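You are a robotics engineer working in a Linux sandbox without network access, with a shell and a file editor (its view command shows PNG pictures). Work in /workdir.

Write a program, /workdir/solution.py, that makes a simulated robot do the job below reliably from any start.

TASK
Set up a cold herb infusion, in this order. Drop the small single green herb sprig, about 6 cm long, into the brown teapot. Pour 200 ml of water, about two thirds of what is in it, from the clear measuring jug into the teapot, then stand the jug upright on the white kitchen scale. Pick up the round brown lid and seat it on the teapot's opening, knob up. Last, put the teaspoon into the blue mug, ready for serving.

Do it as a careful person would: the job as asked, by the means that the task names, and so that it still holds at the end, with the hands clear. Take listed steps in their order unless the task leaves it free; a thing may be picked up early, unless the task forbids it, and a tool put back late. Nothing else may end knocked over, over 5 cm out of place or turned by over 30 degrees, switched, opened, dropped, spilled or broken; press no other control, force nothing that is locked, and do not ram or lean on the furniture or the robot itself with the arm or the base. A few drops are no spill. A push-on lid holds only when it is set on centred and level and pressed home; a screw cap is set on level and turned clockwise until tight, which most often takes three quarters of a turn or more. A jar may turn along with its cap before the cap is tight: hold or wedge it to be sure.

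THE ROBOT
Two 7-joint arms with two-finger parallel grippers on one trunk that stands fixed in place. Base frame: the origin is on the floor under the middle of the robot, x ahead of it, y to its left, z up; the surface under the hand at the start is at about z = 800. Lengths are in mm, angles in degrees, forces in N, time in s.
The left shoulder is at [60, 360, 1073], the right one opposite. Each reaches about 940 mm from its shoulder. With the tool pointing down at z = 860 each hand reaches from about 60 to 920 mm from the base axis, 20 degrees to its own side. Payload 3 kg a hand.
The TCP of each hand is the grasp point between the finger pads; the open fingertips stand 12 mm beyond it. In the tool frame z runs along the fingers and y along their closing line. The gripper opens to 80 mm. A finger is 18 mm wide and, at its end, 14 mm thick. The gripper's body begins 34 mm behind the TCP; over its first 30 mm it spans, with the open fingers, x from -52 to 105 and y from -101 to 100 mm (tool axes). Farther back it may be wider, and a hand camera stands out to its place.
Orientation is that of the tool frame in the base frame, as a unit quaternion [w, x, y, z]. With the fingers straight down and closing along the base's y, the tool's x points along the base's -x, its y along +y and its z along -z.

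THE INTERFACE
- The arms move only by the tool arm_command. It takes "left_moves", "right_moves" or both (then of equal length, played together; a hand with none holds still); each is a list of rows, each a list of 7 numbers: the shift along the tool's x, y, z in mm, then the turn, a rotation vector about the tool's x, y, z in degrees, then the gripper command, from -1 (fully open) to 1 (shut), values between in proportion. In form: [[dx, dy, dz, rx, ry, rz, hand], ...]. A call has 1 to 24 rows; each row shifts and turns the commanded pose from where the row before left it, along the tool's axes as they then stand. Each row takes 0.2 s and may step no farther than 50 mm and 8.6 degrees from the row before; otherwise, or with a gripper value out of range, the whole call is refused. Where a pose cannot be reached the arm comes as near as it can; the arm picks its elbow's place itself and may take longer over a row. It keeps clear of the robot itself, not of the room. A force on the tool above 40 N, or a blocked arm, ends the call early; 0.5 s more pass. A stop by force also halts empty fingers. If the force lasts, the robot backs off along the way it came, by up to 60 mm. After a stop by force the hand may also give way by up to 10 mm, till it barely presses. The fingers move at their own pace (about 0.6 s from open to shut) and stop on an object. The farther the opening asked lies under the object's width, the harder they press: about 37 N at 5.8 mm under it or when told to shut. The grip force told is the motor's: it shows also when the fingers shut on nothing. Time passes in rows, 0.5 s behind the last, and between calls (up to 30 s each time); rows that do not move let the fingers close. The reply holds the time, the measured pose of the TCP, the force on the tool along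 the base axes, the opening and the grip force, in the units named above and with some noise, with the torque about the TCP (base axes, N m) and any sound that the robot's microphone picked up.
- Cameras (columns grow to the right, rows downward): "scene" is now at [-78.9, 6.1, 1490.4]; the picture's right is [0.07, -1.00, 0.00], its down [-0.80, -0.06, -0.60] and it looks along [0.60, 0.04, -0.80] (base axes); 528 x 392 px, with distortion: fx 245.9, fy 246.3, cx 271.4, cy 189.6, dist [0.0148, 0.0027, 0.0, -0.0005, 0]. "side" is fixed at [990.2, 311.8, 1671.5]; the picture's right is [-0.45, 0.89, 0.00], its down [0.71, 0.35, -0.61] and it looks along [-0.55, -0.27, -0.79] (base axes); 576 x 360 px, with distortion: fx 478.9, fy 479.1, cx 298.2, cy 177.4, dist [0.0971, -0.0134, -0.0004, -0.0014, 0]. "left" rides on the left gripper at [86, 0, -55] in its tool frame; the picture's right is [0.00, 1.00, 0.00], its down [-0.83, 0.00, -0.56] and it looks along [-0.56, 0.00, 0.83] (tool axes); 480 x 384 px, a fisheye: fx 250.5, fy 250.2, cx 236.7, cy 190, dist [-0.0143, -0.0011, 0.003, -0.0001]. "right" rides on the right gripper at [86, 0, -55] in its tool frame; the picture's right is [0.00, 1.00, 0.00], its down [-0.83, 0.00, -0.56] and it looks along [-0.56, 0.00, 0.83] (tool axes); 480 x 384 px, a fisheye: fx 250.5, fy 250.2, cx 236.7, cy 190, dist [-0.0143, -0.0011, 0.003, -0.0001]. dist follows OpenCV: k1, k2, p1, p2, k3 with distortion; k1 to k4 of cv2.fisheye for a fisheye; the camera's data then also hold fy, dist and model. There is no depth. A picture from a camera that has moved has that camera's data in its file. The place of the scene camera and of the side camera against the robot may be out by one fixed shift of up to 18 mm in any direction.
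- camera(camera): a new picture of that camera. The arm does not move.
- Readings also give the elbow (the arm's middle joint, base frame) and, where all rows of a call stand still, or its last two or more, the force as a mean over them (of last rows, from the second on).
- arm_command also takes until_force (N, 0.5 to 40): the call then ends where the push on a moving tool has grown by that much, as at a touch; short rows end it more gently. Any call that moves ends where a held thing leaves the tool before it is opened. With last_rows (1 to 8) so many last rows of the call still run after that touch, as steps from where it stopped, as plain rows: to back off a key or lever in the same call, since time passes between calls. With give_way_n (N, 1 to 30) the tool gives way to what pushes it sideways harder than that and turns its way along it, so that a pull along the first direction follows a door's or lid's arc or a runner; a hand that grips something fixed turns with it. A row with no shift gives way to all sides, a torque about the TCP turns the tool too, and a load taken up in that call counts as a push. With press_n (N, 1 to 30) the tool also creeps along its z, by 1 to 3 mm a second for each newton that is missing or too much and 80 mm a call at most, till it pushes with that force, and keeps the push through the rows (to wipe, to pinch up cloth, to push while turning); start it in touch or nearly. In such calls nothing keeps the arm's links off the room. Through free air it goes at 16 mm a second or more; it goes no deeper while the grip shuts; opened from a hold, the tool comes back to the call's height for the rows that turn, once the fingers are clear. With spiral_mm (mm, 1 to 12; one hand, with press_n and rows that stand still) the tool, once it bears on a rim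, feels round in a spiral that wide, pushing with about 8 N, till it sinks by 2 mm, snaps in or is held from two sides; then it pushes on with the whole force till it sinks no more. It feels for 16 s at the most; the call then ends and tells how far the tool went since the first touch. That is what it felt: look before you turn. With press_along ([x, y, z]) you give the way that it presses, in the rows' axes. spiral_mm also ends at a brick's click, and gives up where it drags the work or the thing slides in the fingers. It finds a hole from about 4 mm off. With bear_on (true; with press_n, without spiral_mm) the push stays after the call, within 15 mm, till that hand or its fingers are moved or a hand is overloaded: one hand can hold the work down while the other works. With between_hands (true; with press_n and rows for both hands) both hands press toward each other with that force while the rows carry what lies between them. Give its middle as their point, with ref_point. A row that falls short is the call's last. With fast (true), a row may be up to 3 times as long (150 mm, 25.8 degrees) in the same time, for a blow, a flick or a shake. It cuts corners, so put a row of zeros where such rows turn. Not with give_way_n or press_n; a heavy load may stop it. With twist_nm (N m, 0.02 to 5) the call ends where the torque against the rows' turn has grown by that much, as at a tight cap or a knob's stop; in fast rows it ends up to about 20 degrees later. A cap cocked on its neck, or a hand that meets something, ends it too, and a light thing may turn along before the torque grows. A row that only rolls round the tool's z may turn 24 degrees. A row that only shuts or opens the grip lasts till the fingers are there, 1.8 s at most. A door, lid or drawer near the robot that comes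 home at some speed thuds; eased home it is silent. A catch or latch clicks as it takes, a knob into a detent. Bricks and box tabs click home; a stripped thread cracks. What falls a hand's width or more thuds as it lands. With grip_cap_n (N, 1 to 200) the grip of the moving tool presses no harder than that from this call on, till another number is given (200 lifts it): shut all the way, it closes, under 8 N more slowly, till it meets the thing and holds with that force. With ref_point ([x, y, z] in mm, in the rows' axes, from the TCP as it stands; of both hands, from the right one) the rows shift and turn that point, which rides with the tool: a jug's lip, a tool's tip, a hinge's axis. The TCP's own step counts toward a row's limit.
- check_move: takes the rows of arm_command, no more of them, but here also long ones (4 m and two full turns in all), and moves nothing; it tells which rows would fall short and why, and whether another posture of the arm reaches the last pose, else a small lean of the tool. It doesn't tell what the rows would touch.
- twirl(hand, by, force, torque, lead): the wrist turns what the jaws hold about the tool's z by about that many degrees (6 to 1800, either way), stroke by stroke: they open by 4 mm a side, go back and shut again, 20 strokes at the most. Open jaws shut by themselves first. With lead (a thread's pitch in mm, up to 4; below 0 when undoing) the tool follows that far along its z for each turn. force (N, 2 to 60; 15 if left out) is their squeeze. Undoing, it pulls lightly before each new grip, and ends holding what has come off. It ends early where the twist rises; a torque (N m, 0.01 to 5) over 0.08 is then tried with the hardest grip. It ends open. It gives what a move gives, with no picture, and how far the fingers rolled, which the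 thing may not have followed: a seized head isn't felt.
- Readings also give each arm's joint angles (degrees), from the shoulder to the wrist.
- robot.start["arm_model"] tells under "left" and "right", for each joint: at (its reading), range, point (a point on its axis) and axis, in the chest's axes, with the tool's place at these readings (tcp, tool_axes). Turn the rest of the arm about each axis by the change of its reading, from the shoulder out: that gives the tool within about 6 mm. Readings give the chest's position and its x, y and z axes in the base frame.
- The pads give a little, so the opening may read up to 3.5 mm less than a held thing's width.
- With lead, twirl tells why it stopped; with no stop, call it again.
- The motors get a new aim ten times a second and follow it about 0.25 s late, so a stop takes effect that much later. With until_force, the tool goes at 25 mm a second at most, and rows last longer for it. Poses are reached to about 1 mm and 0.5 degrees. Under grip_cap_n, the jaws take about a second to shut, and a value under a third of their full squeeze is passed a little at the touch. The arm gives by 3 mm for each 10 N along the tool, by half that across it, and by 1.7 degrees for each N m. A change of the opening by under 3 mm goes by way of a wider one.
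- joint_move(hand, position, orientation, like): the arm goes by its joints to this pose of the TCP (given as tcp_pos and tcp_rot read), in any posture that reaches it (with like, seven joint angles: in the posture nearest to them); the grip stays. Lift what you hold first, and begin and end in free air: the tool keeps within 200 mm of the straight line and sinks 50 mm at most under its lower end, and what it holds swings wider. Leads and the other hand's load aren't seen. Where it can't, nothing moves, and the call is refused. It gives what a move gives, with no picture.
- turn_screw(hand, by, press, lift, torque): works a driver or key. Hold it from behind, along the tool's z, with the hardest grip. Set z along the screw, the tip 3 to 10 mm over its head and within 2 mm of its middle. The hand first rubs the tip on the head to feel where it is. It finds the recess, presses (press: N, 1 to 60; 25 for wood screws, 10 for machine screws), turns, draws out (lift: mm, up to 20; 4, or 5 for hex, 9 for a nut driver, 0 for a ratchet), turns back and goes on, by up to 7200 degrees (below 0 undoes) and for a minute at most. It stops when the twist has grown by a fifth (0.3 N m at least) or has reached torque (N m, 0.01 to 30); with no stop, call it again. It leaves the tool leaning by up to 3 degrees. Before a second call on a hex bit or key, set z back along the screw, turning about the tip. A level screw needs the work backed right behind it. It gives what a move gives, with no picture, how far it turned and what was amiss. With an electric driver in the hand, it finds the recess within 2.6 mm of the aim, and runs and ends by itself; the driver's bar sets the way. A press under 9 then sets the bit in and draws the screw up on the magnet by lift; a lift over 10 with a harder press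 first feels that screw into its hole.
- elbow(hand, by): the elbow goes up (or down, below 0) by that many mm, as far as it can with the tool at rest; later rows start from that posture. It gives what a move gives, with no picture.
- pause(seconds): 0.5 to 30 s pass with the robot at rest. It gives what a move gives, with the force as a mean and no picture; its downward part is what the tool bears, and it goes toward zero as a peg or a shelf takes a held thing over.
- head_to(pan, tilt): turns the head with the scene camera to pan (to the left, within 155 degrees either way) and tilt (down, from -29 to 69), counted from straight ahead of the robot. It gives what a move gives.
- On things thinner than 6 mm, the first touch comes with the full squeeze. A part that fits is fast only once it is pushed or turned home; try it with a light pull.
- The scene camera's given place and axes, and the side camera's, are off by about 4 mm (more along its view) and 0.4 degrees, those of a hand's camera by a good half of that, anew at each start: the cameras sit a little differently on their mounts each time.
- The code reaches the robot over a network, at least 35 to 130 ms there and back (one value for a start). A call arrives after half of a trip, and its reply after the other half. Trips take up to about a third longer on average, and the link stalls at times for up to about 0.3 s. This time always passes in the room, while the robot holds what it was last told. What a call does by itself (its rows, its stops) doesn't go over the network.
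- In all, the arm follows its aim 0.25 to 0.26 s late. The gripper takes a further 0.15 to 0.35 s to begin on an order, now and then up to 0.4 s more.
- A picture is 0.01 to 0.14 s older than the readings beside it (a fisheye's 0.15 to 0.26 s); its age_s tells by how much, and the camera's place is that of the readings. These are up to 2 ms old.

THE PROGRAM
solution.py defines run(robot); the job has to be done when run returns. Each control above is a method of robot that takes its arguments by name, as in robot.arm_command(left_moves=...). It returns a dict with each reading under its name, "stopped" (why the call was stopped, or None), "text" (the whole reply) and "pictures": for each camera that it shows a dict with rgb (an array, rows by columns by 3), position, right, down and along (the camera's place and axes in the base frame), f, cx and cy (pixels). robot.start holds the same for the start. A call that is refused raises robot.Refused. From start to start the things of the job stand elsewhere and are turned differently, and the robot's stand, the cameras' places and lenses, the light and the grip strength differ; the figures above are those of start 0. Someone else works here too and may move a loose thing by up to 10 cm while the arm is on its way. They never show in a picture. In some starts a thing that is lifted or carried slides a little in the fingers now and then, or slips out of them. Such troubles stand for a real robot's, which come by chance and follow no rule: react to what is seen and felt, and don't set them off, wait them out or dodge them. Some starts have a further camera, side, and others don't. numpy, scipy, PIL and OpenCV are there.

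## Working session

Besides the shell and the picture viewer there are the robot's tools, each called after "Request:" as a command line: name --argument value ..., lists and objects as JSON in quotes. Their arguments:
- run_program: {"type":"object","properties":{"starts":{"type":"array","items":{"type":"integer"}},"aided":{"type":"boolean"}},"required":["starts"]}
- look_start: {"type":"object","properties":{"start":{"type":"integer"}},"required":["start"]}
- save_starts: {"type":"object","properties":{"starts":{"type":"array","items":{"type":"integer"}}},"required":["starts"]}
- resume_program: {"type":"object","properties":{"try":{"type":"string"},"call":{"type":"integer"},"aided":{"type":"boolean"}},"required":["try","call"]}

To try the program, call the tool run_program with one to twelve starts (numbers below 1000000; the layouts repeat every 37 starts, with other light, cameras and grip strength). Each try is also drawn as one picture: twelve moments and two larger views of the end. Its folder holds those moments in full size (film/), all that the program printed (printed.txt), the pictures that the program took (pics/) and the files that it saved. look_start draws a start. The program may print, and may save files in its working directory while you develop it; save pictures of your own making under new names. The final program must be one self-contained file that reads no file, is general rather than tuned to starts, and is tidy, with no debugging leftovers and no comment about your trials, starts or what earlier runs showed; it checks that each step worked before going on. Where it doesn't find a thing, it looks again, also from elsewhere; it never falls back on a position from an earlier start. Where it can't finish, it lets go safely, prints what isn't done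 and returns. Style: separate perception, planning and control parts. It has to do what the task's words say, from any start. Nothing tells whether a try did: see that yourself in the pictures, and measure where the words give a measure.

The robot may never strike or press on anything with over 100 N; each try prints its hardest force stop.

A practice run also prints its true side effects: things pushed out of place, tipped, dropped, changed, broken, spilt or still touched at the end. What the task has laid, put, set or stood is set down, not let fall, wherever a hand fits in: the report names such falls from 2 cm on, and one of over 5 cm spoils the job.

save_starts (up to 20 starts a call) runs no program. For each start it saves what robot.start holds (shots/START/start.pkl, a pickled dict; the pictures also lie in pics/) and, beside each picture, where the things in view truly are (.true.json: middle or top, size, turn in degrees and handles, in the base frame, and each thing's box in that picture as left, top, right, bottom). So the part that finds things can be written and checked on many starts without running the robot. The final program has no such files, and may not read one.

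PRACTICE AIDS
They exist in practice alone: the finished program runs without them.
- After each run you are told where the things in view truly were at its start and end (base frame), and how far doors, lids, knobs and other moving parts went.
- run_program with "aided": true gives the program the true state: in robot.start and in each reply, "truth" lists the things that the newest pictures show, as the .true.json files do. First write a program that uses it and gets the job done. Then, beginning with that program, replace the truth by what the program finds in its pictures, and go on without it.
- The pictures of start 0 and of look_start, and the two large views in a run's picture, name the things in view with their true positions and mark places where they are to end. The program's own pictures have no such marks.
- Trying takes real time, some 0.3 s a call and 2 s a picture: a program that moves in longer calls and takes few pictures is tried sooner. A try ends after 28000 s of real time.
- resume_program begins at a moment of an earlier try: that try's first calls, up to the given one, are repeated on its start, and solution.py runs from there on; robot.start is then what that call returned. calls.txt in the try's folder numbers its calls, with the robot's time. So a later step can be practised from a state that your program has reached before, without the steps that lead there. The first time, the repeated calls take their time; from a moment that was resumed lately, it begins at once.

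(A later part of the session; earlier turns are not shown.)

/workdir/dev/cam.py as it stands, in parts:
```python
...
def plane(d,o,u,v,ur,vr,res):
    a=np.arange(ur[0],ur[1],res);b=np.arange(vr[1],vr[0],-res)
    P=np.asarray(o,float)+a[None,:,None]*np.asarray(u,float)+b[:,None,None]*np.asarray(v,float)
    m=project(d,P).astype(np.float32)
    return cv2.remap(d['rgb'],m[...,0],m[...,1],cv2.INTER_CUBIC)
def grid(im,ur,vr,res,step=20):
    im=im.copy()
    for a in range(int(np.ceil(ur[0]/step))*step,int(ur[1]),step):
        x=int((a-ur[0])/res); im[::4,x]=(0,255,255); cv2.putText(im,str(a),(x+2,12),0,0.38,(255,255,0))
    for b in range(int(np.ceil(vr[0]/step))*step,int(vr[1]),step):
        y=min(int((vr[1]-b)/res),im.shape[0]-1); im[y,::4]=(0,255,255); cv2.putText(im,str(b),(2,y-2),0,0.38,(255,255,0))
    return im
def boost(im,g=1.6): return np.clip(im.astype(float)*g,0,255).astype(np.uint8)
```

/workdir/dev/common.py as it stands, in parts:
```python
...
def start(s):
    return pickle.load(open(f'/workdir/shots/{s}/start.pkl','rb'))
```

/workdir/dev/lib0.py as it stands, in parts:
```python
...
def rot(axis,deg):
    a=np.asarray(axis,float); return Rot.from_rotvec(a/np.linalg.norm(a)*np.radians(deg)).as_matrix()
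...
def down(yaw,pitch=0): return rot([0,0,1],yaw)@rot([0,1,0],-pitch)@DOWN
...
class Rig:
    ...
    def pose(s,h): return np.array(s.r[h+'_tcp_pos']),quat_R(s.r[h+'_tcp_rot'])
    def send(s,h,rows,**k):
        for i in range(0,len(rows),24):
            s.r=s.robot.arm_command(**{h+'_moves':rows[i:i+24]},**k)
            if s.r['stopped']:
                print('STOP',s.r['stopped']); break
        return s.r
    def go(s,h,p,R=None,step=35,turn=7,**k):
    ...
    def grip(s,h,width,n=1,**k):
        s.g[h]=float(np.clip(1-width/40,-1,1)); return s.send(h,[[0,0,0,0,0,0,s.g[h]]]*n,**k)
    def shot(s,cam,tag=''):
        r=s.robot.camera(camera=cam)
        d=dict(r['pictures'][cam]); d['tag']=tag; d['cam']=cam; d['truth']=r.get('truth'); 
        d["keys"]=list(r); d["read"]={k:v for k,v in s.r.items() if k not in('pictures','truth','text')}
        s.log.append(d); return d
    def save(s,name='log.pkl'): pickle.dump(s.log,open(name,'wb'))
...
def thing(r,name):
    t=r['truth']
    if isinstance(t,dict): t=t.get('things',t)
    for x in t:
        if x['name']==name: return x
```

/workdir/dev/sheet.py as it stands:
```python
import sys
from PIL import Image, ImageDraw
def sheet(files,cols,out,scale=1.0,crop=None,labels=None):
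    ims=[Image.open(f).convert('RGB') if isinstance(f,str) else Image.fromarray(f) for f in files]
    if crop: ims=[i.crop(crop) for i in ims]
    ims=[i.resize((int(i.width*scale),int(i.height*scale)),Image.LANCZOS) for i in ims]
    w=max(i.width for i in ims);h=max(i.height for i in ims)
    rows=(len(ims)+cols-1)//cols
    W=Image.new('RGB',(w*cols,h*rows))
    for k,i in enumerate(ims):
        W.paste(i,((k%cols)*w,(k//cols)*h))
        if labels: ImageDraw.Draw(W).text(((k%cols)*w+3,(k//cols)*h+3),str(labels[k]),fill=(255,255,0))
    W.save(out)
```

View /workdir/dev/v.png

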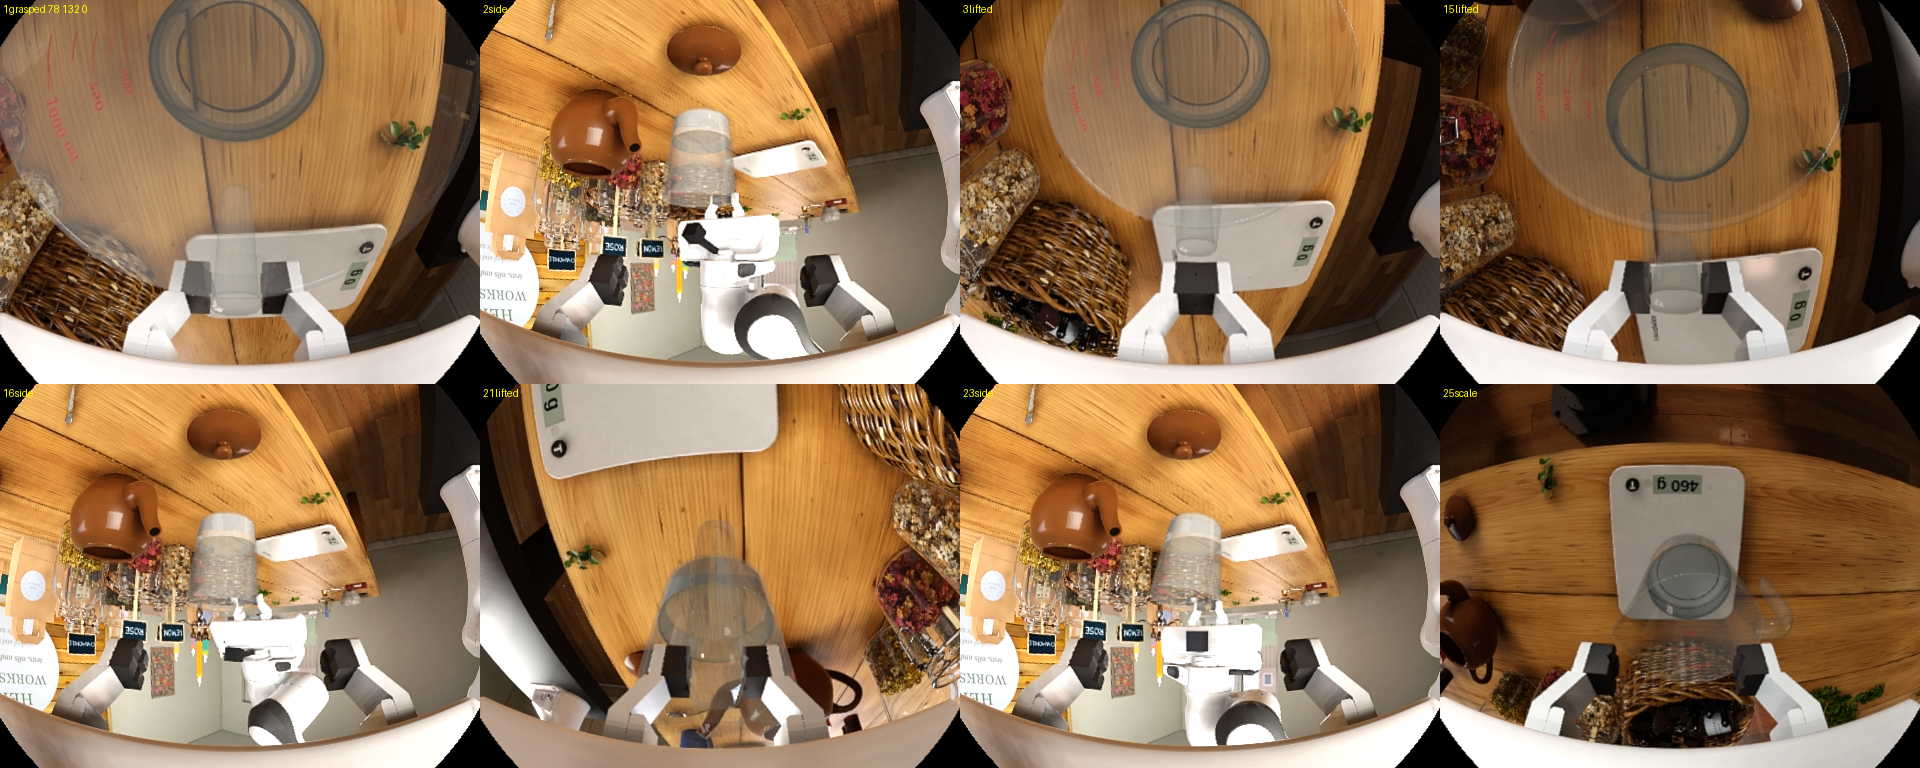

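```bash
cd /workdir && cat dev/lib0.py > solution.py && cat >> solution.py <<'EOF'
def run(robot):
    g=Rig(robot)
    def jug():
        t=thing(g.r,'measuring jug'); a=np.radians(t['yaw']); u=np.array([np.cos(a),np.sin(a),0])
        return np.array([*t['centre'][:2],800])-14.5*u,u,t['yaw'],t
    A,u,yaw,t=jug(); A0=A.copy(); yaw0=yaw
    out=[]
    for kind,r,z,al in [('rim',56.3,129,28),('rim',56.3,124,28),('h',86,126,0),('h',82,126,0),('h',90,126,0),('h',86,122,0),('h',90,121,0),('h',93,117,0),('h',86,129,0),('h',88,124,20)]:
        A,u,yaw,t=jug()
        if kind=='h':
            R=down(yaw,-al); p=A+r*u+[0,0,z]
        else:
            e=rot([0,0,1],al)@u; p=A+r*e+[0,0,z]; R=rot(np.cross([0,0,1],e),4)@down(yaw+al+90)
        g.g['left']=0.0
        g.go('left',[*g.pose('left')[0][:2],1030]); g.go('left',p-R[:,2]*100,R); g.go('left',p,R,step=15); g.go('left',p,R)
        g.grip('left',0); w=g.r['left_grip_width'],g.r['left_grip_force']
        g.go('left',p+[0,0,40],R,step=8); s=[]
        if g.r['left_grip_width']<w[0]-5 or g.r['stopped']:
            print(kind,r,z,al,w,'LOST'); g.grip('left',40); continue
        s.append(jug()[3]['tilt']); 
        if kind=='rim': g.shot('left',kind)
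        g.r=robot.pause(seconds=8); s.append(jug()[3]['tilt'])
        for k in range(2):
            g.send('left',[[*(R.T@[0,0,d]),0,0,0,1] for d in (30,-30,30,-30,30,-30)]); s.append(jug()[3]['tilt'])
        t=jug()[3]
        print(kind,r,z,al,w,'tilt',s,t['foot_top_z'],g.r['left_grip_width'],g.r['left_torque'],g.r['left_tcp_pos'][2]-p[2].round())
        g.go('left',p+[0,0,0],R,step=5); g.grip('left',40)
    g.save()
EOF
sed -i "s/print('STOP',s.r\['stopped'\])/print('STOP',s.r['stopped'][:75])/" dev/lib0.py solution.py
```

```text
(no output)
```

Request:
run_program --starts '[13,50]' --aided true

```text
start 13: the program ran to its end; ended at 239 s after 108 calls; force stops 0; side effects: none; picture: runs/006_start13/film.png
truly, at the start (base frame, mm): marjoram sprig middle [433.0, 55.0, 806.0], turned -18.0 degrees; teapot middle [646.0, 0.0, 859.0], turned 0.0 degrees; measuring jug middle [560.0, 195.0, 872.0], turned -90.0 degrees; kitchen scale pan top [528.0, 400.0, 818.0], turned -90.0 degrees; teapot lid middle [414.0, -50.0, 820.0], turned 72.0 degrees; teaspoon middle [462.0, -224.0, 807.0], turned -77.0 degrees; mug middle [624.0, -261.0, 847.0], turned -165.0 degrees; lemon sign middle [794.0, 260.0, 928.0], turned -84.0 degrees; bottle cap middle [708.0, 405.0, 913.0], turned 3.0 degrees; bottle cap middle [753.0, 349.0, 913.0], turned 162.0 degrees; bottle cap middle [747.0, 391.0, 894.0], turned 108.0 degrees; dropper cap middle [705.0, 447.0, 875.0], turned -117.0 degrees; rose sign middle [833.0, 172.0, 929.0], turned -90.0 degrees; dropper cap middle [745.0, 430.0, 875.0], turned 73.0 degrees; rose jar clasp middle [754.0, 162.0, 910.0], turned to 9.0 degrees (shut 184.0, open 9.0); dropper cap middle [795.0, 348.0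, 875.0], turned 160.0 degrees
truly, at the end (base frame, mm): marjoram sprig middle [433.0, 55.0, 806.0], turned -18.0 degrees; teapot middle [646.0, 0.0, 859.0], turned 0.0 degrees; measuring jug middle [556.0, 169.0, 872.0], turned -96.0 degrees; kitchen scale pan top [528.0, 400.0, 818.0], turned -90.0 degrees; teapot lid middle [414.0, -50.0, 820.0], turned 72.0 degrees; teaspoon middle [462.0, -224.0, 807.0], turned -77.0 degrees; mug middle [624.0, -261.0, 847.0], turned -165.0 degrees; rose jar clasp middle [754.0, 162.0, 910.0], turned to 9.0 degrees (shut 184.0, open 9.0); bottle drawer middle [602.0, 160.0, 678.0], slid to 0.0 (shut 0.0, open 310.0); rose jar middle [815.0, 165.0, 878.0], turned -90.0 degrees; rose sign middle [833.0, 172.0, 929.0], turned -90.0 degrees; lemon sign middle [794.0, 260.0, 928.0], turned -84.0 degrees; kitchen scale tare button middle [424.0, 345.0, 819.0], slid to -0.0 (shut 0.0, open 2.0); lemon jar middle [791.0, 265.0, 876.0], turned -90.0 degrees; calendula jar middle [856.0, 25.0, 903.0], turned -90.0 degrees; bottle cap middle [753.0, 349.0, 913.0], turned 162.0 degrees
truly, parts that move: rose jar clasp turns from 184 (shut) to 9 (open) degrees: 9 at the start, 9 to 9 on the way, 9 at the end; bottle drawer slides from 0 (shut) to 310 (open) mm: 0 at the start, 0 to 0 on the way, 0 at the end; kitchen scale tare button slides from 0 (shut) to 2 (open) mm: -0 at the start, -0 to -0 on the way, -0 at the end
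rim 56.3 129 28 (4.2, 35.9) tilt [0, 0, 1, 1] [840.0, 986.0] 4.2 [-0.2, -0.13, -0.01] 40.700000000000045
rim 56.3 124 28 (4.0, 35.8) tilt [0, 0, 0, 2] [837.0, 987.0] 2.9 [-0.24, -0.1, -0.02] 40.39999999999998
h 86 126 0 (21.8, 35.7) LOST
h 82 126 0 (22.1, 36.0) tilt [9, 9, 15, 16] [802.0, 989.0] 22.1 [-0.26, 0.02, -0.01] 40.200000000000045
h 90 126 0 (21.9, 36.1) tilt [9, 12, 18, 22] [790.0, 991.0] 21.7 [0.13, 0.05, 0.03] 44.700000000000045
h 86 122 0 (21.6, 36.0) tilt [13, 15, 18, 19] [793.0, 986.0] 21.6 [-0.24, -0.04, 0.0] 39.60000000000002
h 90 121 0 (21.9, 35.6) tilt [8, 13, 16, 17] [797.0, 987.0] 21.9 [-0.28, 0.05, 0.02] 40.39999999999998
h 93 117 0 (21.8, 36.1) tilt [16, 18, 20, 20] [792.0, 988.0] 21.8 [0.06, -0.02, 0.0] 41.10000000000002
h 86 129 0 (21.7, 36.0) tilt [8, 15, 16, 17] [797.0, 987.0] 22.2 [-0.27, 0.02, -0.03] 39.60000000000002
h 88 124 20 (21.8, 36.2) tilt [15, 15, 21, 22] [791.0, 991.0] 21.9 [0.27, 0.02, 0.03] 43.799999999999955

start 50: the program ran to its end; ended at 249 s after 112 calls; force stops 2, the hardest at 44 N; side effects: measuring jug tipped; spilled 296 ml or g; something was spilt; picture: runs/006_start50/film.png
truly, at the start (base frame, mm): marjoram sprig middle [433.0, 55.0, 806.0], turned -18.0 degrees; teapot middle [646.0, 0.0, 859.0], turned 0.0 degrees; measuring jug middle [560.0, 195.0, 872.0], turned -90.0 degrees; kitchen scale pan top [528.0, 400.0, 818.0], turned -90.0 degrees; teapot lid middle [414.0, -50.0, 820.0], turned 72.0 degrees; teaspoon middle [462.0, -224.0, 807.0], turned -77.0 degrees; mug middle [624.0, -261.0, 847.0], turned -165.0 degrees; lemon sign middle [794.0, 260.0, 928.0], turned -84.0 degrees; rose jar clasp middle [754.0, 162.0, 910.0], turned to 9.0 degrees (shut 184.0,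 open 9.0); rose sign middle [833.0, 172.0, 929.0], turned -90.0 degrees; bottle cap middle [753.0, 349.0, 913.0], turned 162.0 degrees; bottle cap middle [708.0, 405.0, 913.0], turned 3.0 degrees; kitchen scale tare button middle [424.0, 345.0, 819.0], slid to -0.0 (shut 0.0, open 2.0); bottle cap middle [747.0, 391.0, 894.0], turned 108.0 degrees; lemon jar middle [791.0, 265.0, 876.0], turned -90.0 degrees; dropper cap middle [795.0, 348.0, 875.0], turned 160.0 degrees
truly, at the end (base frame, mm): marjoram sprig middle [433.0, 55.0, 806.0], turned -18.0 degrees; teapot middle [649.0, -2.0, 859.0], turned 0.0 degrees; measuring jug middle [594.0, 141.0, 848.0], turned 24.0 degrees; kitchen scale pan top [528.0, 400.0, 818.0], turned -90.0 degrees; teapot lid middle [414.0, -50.0, 820.0], turned 72.0 degrees; teaspoon middle [462.0, -224.0, 807.0], turned -77.0 degrees; mug middle [624.0, -261.0, 847.0], turned -165.0 degrees; rose jar clasp middle [754.0, 162.0, 910.0], turned to 9.0 degrees (shut 184.0, open 9.0); lemon sign middle [794.0, 260.0, 928.0], turned -84.0 degrees; rose jar middle [815.0, 165.0, 878.0], turned -90.0 degrees; lemon jar middle [791.0, 265.0, 876.0], turned -90.0 degrees; rose sign middle [833.0, 172.0, 929.0], turned -90.0 degrees; bottle cap middle [753.0, 349.0, 913.0], turned 162.0 degrees; oil bottle middle [753.0, 349.0, 863.0], turned 162.0 degrees; dropper cap middle [795.0, 348.0, 875.0], turned 160.0 degrees; dropper bottle middle [795.0, 348.0, 853.0], turned 160.0 degrees
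truly, parts that move: rose jar clasp turns from 184 (shut) to 9 (open) degrees: 9 at the start, 9 to 9 on the way, 9 at the end; kitchen scale tare button slides from 0 (shut) to 2 (open) mm: -0 at the start, -0 to -0 on the way, -0 at the end; bottle drawer slides from 0 (shut) to 310 (open) mm: 0 at the start, 0 to 0 on the way, 0 at the end; chamomile jar clasp turns from 184 (shut) to 9 (open) degrees: 9 at the start, 9 to 9 on the way, 9 at the end; rose jar lid turns from 0 (shut) to 221 (open) degrees: 221 at the start, 221 to 221 on the way, 221 at the end
rim 56.3 129 28 (4.2, 20.7) tilt [1, 1, 1, 1] [836.0, 984.0] 4.2 [-0.21, -0.14, 0.01] 37.89999999999998
rim 56.3 124 28 (4.0, 21.3) tilt [0, 0, 0, 0] [841.0, 987.0] 4.0 [-0.21, -0.14, -0.01] 41.5
h 86 126 0 (22.1, 21.4) tilt [20, 20, 24, 25] [790.0, 994.0] 21.8 [0.12, -0.05, 0.0] 43.10000000000002
h 82 126 0 (22.1, 21.0) tilt [22, 22, 25, 26] [790.0, 996.0] 22.2 [-0.01, -0.02, 0.01] 43.200000000000045
STOP stopped in row 6 (left hand): the force on the tool passed its limit at 40 
h 90 126 0 (22.0, 20.9) tilt [18, 19, 20, 26] [789.0, 996.0] 21.8 [-0.2, 0.01, 0.02] 47.700000000000045
h 86 122 0 (22.0, 21.2) tilt [21, 21, 29, 57] [780.0, 1004.0] 0.0 [0.01, 0.07, -0.04] 43.299999999999955
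STOP stopped in row 6 (left hand): the force on the tool passed its limit at 44 
h 90 121 0 (0.0, 16.3) tilt [86, 86, 86, 86] [751.0, 946.0] 0.0 [0.03, 0.04, 0.01] 40.299999999999955
h 93 117 0 (0.0, 16.4) tilt [86, 86, 86, 86] [751.0, 946.0] 0.0 [-0.01, 0.01, 0.01] 38.200000000000045
h 86 129 0 (0.0, 16.5) tilt [86, 86, 86, 86] [751.0, 946.0] 0.0 [-0.05, -0.01, 0.0] 41.0
h 88 124 20 (0.0, 16.1) tilt [86, 86, 86, 86] [751.0, 946.0] 0.0 [-0.03, 0.01, -0.01] 38.700000000000045
```

```bash
cd /workdir/dev
python3 -c "
from sheet import *; from cam import *
import pickle
L=pickle.load(open('../runs/004_start0/log.pkl','rb'))
ims=[];res=.5
o=np.array([646,-50,800.]);X=[1,0,0];Y=[0,1,0];Z=[0,0,1]
def add(d,o,u,v,ur,vr,res,g=1.7,step=20): ims.append(grid(boost(plane(d,o,u,v,ur,vr,res),g),ur,vr,res,step))
add(L[9],o+[0,0,119],X,Y,(-140,140),(-90,90),.5)
add(L[10],o,X,Z,(-140,140),(-30,150),.5)
a=np.radians(45);add(L[12],[443,-35,800],[-np.sin(a),np.cos(a),0],Z,(-56,56),(-20,52),.2,step=10)
a=np.radians(51);add(L[14],[483,-350,895],[np.cos(a),np.sin(a),0],[-np.sin(a),np.cos(a),0],(-70,70),(-45,45),.25,1.2)
a=np.radians(-164);add(L[13],[496,-205,806],[np.cos(a),np.sin(a),0],[-np.sin(a),np.cos(a),0],(-84,84),(-54,54),.3,1.2)
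add(L[11],[443,-35,812],X,Y,(-70,70),(-45,45),.25)
sheet(ims,3,'v.png')
"
```

```text
(no output)
```

View /workdir/dev/v.png

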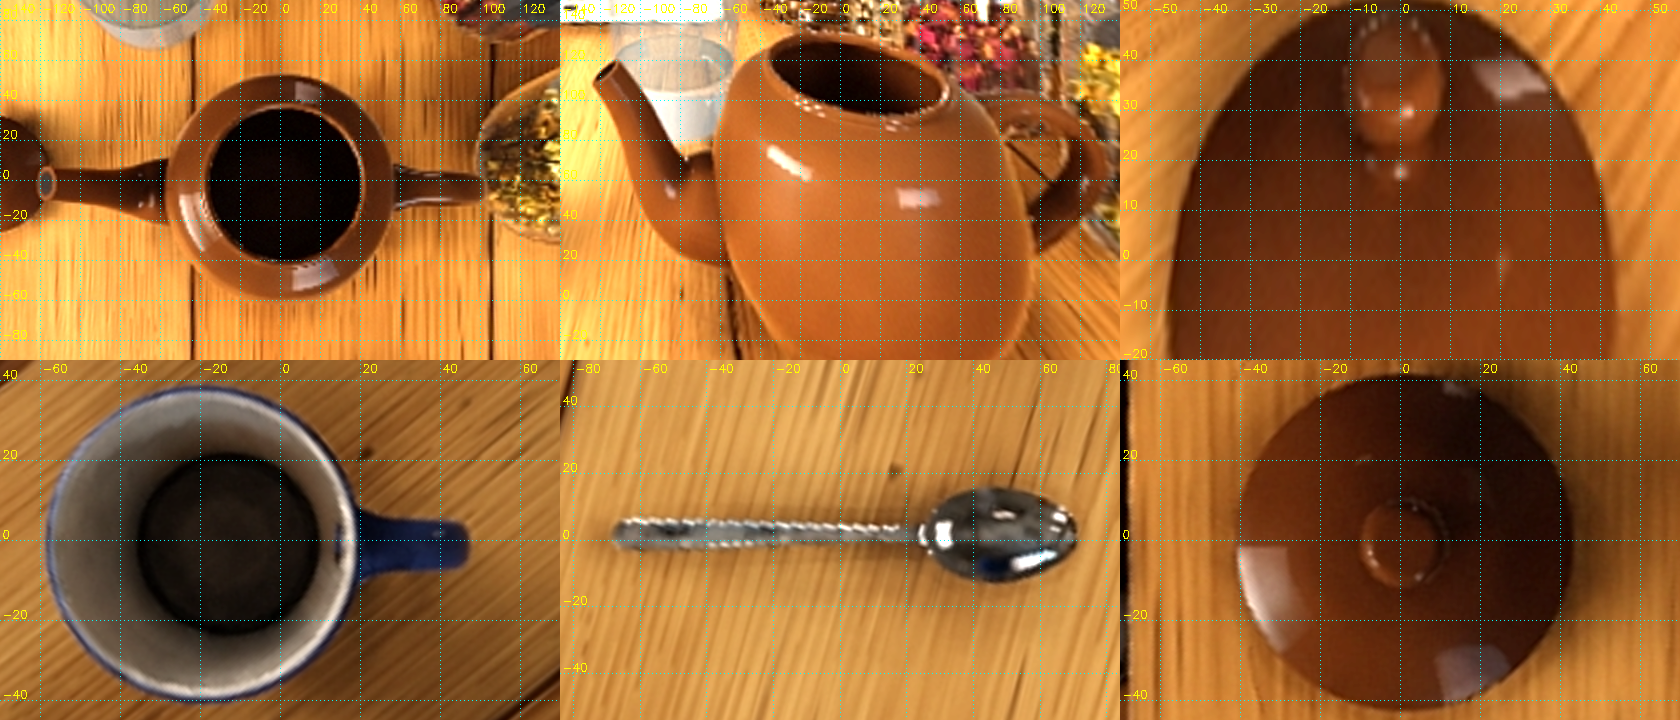

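```bash
cd /workdir && cat dev/lib0.py > solution.py && cat >> solution.py <<'EOF'
def run(robot):
    g=Rig(robot)
    def jug():
        t=thing(g.r,'measuring jug'); a=np.radians(t['yaw']); u=np.array([np.cos(a),np.sin(a),0])
        return np.array([*t['centre'][:2],800])-14.5*u,u,t['yaw'],t
    A,u,yaw,t=jug(); pot=thing(g.r,'teapot'); P=np.array(pot['centre'])+[3.5,0,60]; S=np.array(thing(g.r,'kitchen scale pan')['top'])
    print(robot.check_move(left_moves=[[0,0,100,0,0,0,0],[-500,0,0,0,0,0,0]]))
    g.go('right',[400,-200,1150],down(90,30)); g.go('right',[400,-110,1170],down(90,62))
    for y in (0,-90):
        g.g['left']=1 if y==0 else -1
        g.go('left',[400,170,1070],down(y)); g.shot('right',f'hand{y}')
    g.go('left',[400,170,1070],down(-180)); g.shot('right','hand180')
    g.go('left',[500,200,1100],down(-90))
    g.go('right',[340,-230,1100],down(45,35))
    al=28; e=rot([0,0,1],al)@u; p=A+56.3*e+[0,0,124]; R=rot(np.cross([0,0,1],e),4)@down(yaw+al-90)
    g.g['left']=0.2
    g.go('left',p-R[:,2]*100,R); g.go('left',p,R,step=15); g.go('left',p,R)
    g.grip('left',0); print(g.r['left_grip_width'],g.r['left_grip_force'],g.r['left_joint angles']); g.shot('left','grasped')
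    p,R=g.pose('left')
    lip=A-72*u+[0,0,142]; lip_t=R.T@(lip-p)
    g.go('left',p+[0,0,170],R,step=15); g.shot('left','lifted')
    s_az=100; Rz=rot([0,0,1],s_az-(yaw+180)); s=Rz@(-u); d=Rz@(-rot([0,0,1],al/2)@u); axis=np.cross([0,0,1],d)
    def pose(th):
        Rr=rot(axis,th)@Rz@R; h=np.interp(th,[0,30,55,70],[150,95,40,25])
        return P-10*d+[0,0,h]-Rr@lip_t,Rr
    g.go('left',*pose(0),step=20)
    for th in [10,20,30,40,45,50,52,54,56,58,60,62,64,66,68,70]:
        g.go('left',*pose(th),step=10,turn=1.5 if th<51 else .5)
        if th>=50: g.r=robot.pause(seconds=2)
        t=jug()[3]; pp,RR=g.pose('left')
        print(th,t['tilt'],t['foot_top_z'],(pp-pose(th)[0]).round(1),np.degrees(Rot.from_matrix(RR@pose(th)[1].T).as_rotvec()).round(1),g.r['left_grip_width'],g.r['left_torque'],g.r['left_joint angles'] if th%10==0 else '',[k for k in g.r if 'sound' in k or 'hear' in k])
        if th in(50,60,66,70): g.shot('left',f'pour{th}'); g.shot('right',f'pour{th}')
    for th in (55,30,0): g.go('left',*pose(th),step=15,turn=3)
    g.shot('left','after')
    Rr=pose(0)[1]; T=S+Rr@(R.T@(p-A))
    g.go('left',T+[0,0,160],Rr,step=25); g.go('left',T+[0,0,10],Rr,step=20); g.go('left',T-[0,0,5],Rr,step=3,until_force=5); print(g.r['left_tcp_pos']-T); g.grip('left',32); g.go('left',T+[0,0,100],Rr)
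    g.go('left',[S[0]-60,S[1],1060],down(0,-10)); g.shot('left','scale'); print(jug()[3])
    g.save()
EOF
```

```text
(no output)
```

Request:
run_program --starts '[50]' --aided true

```text
start 50: the program ran to its end; ended at 112 s after 65 calls; force stops 0; side effects: none; picture: runs/007_start50/film.png
truly, at the start (base frame, mm): marjoram sprig middle [433.0, 55.0, 806.0], turned -18.0 degrees; teapot middle [646.0, 0.0, 859.0], turned 0.0 degrees; measuring jug middle [560.0, 195.0, 872.0], turned -90.0 degrees; kitchen scale pan top [528.0, 400.0, 818.0], turned -90.0 degrees; teapot lid middle [414.0, -50.0, 820.0], turned 72.0 degrees; teaspoon middle [462.0, -224.0, 807.0], turned -77.0 degrees; mug middle [624.0, -261.0, 847.0], turned -165.0 degrees; lemon sign middle [794.0, 260.0, 928.0], turned -84.0 degrees; rose jar clasp middle [754.0, 162.0, 910.0], turned to 9.0 degrees (shut 184.0, open 9.0); rose sign middle [833.0, 172.0, 929.0], turned -90.0 degrees; bottle cap middle [753.0, 349.0, 913.0], turned 162.0 degrees; bottle cap middle [708.0, 405.0, 913.0], turned 3.0 degrees; kitchen scale tare button middle [424.0, 345.0, 819.0], slid to -0.0 (shut 0.0, open 2.0); bottle cap middle [747.0, 391.0, 894.0], turned 108.0 degrees; lemon jar middle [791.0, 265.0, 876.0], turned -90.0 degrees; dropper cap middle [795.0, 348.0, 875.0], turned 160.0 degrees
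truly, at the end (base frame, mm): marjoram sprig middle [433.0, 55.0, 806.0], turned -18.0 degrees; teapot middle [646.0, 0.0, 859.0], turned 0.0 degrees; measuring jug middle [532.0, 388.0, 890.0], turned -82.0 degrees; kitchen scale pan top [528.0, 400.0, 818.0], turned -90.0 degrees; teapot lid middle [414.0, -50.0, 820.0], turned 72.0 degrees; teaspoon middle [462.0, -224.0, 807.0], turned -77.0 degrees; mug middle [624.0, -261.0, 847.0], turned -165.0 degrees; kitchen scale tare button middle [424.0, 345.0, 819.0], slid to -0.0 (shut 0.0, open 2.0); kitchen scale middle [510.0, 400.0, 809.0], turned -90.0 degrees; bottle cap middle [708.0, 405.0, 913.0], turned 3.0 degrees; dropper cap middle [705.0, 447.0, 875.0], turned -117.0 degrees; oil bottle middle [708.0, 405.0, 863.0], turned 3.0 degrees; dropper cap middle [733.0, 472.0, 875.0], turned -134.0 degrees; dropper cap middle [745.0, 430.0, 875.0], turned 73.0 degrees; bottle cap middle [753.0, 349.0, 913.0], turned 162.0 degrees; bottle cap middle [747.0, 391.0, 894.0], turned 108.0 degrees
truly, parts that move: rose jar clasp turns from 184 (shut) to 9 (open) degrees: 9 at the start, 9 to 9 on the way, 9 at the end; kitchen scale tare button slides from 0 (shut) to 2 (open) mm: -0 at the start, -0 to -0 on the way, -0 at the end; bottle drawer slides from 0 (shut) to 310 (open) mm: 0 at the start, 0 to 0 on the way, 0 at the end; chamomile jar clasp turns from 184 (shut) to 9 (open) degrees: 9 at the start, 9 to 9 on the way, 9 at the end; rose jar lid turns from 0 (shut) to 221 (open) degrees: 221 at the start, 221 to 221 on the way, 221 at the end
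s': 'slides', 'axis': [0.0, 0.0, -1.0], 'now': -0.0, 'shut_open': [0.0, 2.0]}, {'name': 'bottle cap', 'centre': [747.0, 391.0, 894.0], 'size': [24.0, 24.0, 18.0], 'yaw': 108.0, 'tilt': 0, 'foot_top_z': [885.0, 903.0]}, {'name': 'lemon jar', 'centre': [791.0, 265.0, 876.0], 'size': [76.0, 74.0, 152.0], 'yaw': -90.0, 'tilt': 0, 'foot_top_z': [800.0, 951.0]}, {'name': 'dropper cap', 'centre': [795.0, 348.0, 875.0], 'size': [24.0, 24.0, 125.0], 'yaw': 160.0, 'tilt': 0, 'foot_top_z': [813.0, 937.0]}], 'pictures': {}}
3.9 20.9 [34.8, 15.6, -13.8, 121.3, 1.6, 46.7, -131.9]
10 5 [918.0, 1079.0] [-10.   22.9  -1.3] [ 5.1  2.3 -0.8] 3.9 [-0.21, -0.14, 0.02] [36.6, 59.7, -2.3, 27.8, 3.2, 92.6, -107.5] []
20 20 [893.0, 1097.0] [-0.2  0.2 -0.5] [ 0.4 -0.   0.1] 3.7 [-0.11, -0.09, 0.02] [32.7, 43.2, 4.2, 60.5, 6.4, 63.4, -109.1] []
30 30 [883.0, 1108.0] [0.5 0.4 0.5] [-0.1  0.2  0. ] 3.7 [-0.07, -0.12, 0.01] [28.5, 35.9, 8.2, 75.9, 13.2, 47.4, -115.3] []
40 40 [873.0, 1113.0] [-1.7  0.   1. ] [ 0.1 -0.1 -0.1] 3.7 [0.06, -0.03, 0.0] [23.1, 31.3, 14.2, 87.8, 22.4, 33.1, -125.1] []
45 45 [867.0, 1111.0] [ 0.5  0.8 -1.7] [-0.  -0.1  0.1] 3.7 [0.07, -0.05, 0.0]  []
50 50 [866.0, 1112.0] [-1.1 -0.6  0.1] [0.2 0.1 0.1] 3.7 [0.13, -0.01, 0.0] [14.0, 29.9, 24.9, 95.7, 36.4, 21.6, -140.9] []
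52 52 [864.0, 1111.0] [ 0.4 -1.  -0.6] [-0.  -0.  -0.4] 3.7 [0.1, -0.04, -0.02]  []
54 54 [865.0, 1112.0] [1.3 0.8 1. ] [-0.2 -0.1  0.2] 3.7 [0.09, -0.03, 0.01]  []
56 56 [864.0, 1111.0] [-0.5 -0.7  0. ] [ 0.   0.  -0.3] 3.7 [0.12, -0.05, 0.03]  []
58 57 [866.0, 1112.0] [-1.3  0.4 -0.4] [0.1 0.1 0.2] 3.7 [0.15, 0.05, -0.01]  []
60 60 [869.0, 1114.0] [1.3 0.9 0.2] [-0.1  0.2 -0.1] 3.7 [0.16, -0.01, 0.01] [1.7, 31.1, 39.5, 99.8, 57.2, 14.8, -165.2] []
62 62 [870.0, 1115.0] [-0.4  0.4 -0.5] [ 0.2 -0.1  0.1] 3.7 [0.13, 0.0, 0.0]  []
64 64 [872.0, 1116.0] [ 0.1 -0.8  0. ] [-0.   0.2  0.1] 3.7 [0.12, -0.02, 0.0]  []
66 66 [876.0, 1118.0] [ 1.2 -0.   1.1] [-0.  -0.2 -0.1] 3.7 [0.19, -0.02, -0.01]  []
68 68 [877.0, 1117.0] [-0.2 -0.6 -0.2] [-0.1  0.1 -0. ] 3.7 [0.13, 0.04, 0.0]  []
70 70 [879.0, 1117.0] [-0.5 -0.2 -0. ] [ 0.1 -0.2  0. ] 3.8 [0.14, 0.02, 0.04] [-13.7, 36.3, 57.6, 102.1, 79.7, 10.5, -195.1] []
STOP stopped in row 7 (left hand): the force on the tool changed by as much as w
[0.96062343 0.73349992 0.3       ]
{'name': 'measuring jug', 'centre': [532.0, 388.0, 890.0], 'size': [173.0, 120.0, 145.0], 'yaw': -82.0, 'tilt': 0, 'foot_top_z': [818.0, 963.0], 'handles': [[543.0, 308.0, 898.0]]}
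```

```bash
cd /workdir/dev && head -1 ../runs/007_start50/printed.txt | cut -c1-900; python3 -c "
from sheet import *; from cam import *
import pickle
L=pickle.load(open('../runs/007_start50/log.pkl','rb'))
print([(i,d['tag']) for i,d in enumerate(L)])
idx=[3,4,5,6,7,8,9,10,11,12,13,14]
sheet([boost(L[i]['rgb'],1.1) for i in idx],4,'v.png',1.0,labels=[str(i)+L[i]['tag'] for i in idx])
ims=[]
for i in range(3):
    d=L[i];p=np.array(d['read']['left_tcp_pos']);ur=(-130,130);vr=(-30,230)
    ims.append(grid(plane(d,p,[1,0,0],[0,0,1],ur,vr,.45),ur,vr,.45))
sheet(ims,3,'v2.png')
"
```

```text
{'stopped': None, 'text': 'left hand would fall short: row 2 (row 2: the arm is stretched; short by 212.0 mm and 0.0 degrees; no clear posture reaches the last pose from here)', 'left hand would fall short': 'row 2 (row 2: the arm is stretched; short by 212.0 mm and 0.0 degrees; no clear posture reaches the last pose from here)', 'truth': [{'name': 'marjoram sprig', 'centre': [433.0, 55.0, 806.0], 'size': [61.0, 29.0, 11.0], 'yaw': -18.0, 'tilt': 3, 'foot_top_z': [798.0, 813.0]}, {'name': 'teapot', 'centre': [646.0, 0.0, 859.0], 'size': [253.0, 140.0, 119.0], 'yaw': 0.0, 'tilt': 0, 'foot_top_z': [800.0, 919.0], 'handles': [[767.0, 0.0, 868.0]]}, {'name': 'measuring jug', 'centre': [560.0, 195.0, 872.0], 'size': [173.0, 120.0, 145.0], 'yaw': -90.0, 'tilt': 0, 'foot_top_z': [800.0, 945.0], 'handles': [[560.0, 115.0, 880.0]]}, {'name': 'kitchen scale pan', 'top': [528.0, 400.0, 818.0], 'siz
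[(0, 'hand0'), (1, 'hand-90'), (2, 'hand180'), (3, 'grasped'), (4, 'lifted'), (5, 'pour50'), (6, 'pour50'), (7, 'pour60'), (8, 'pour60'), (9, 'pour66'), (10, 'pour66'), (11, 'pour70'), (12, 'pour70'), (13, 'after'), (14, 'scale')]
```

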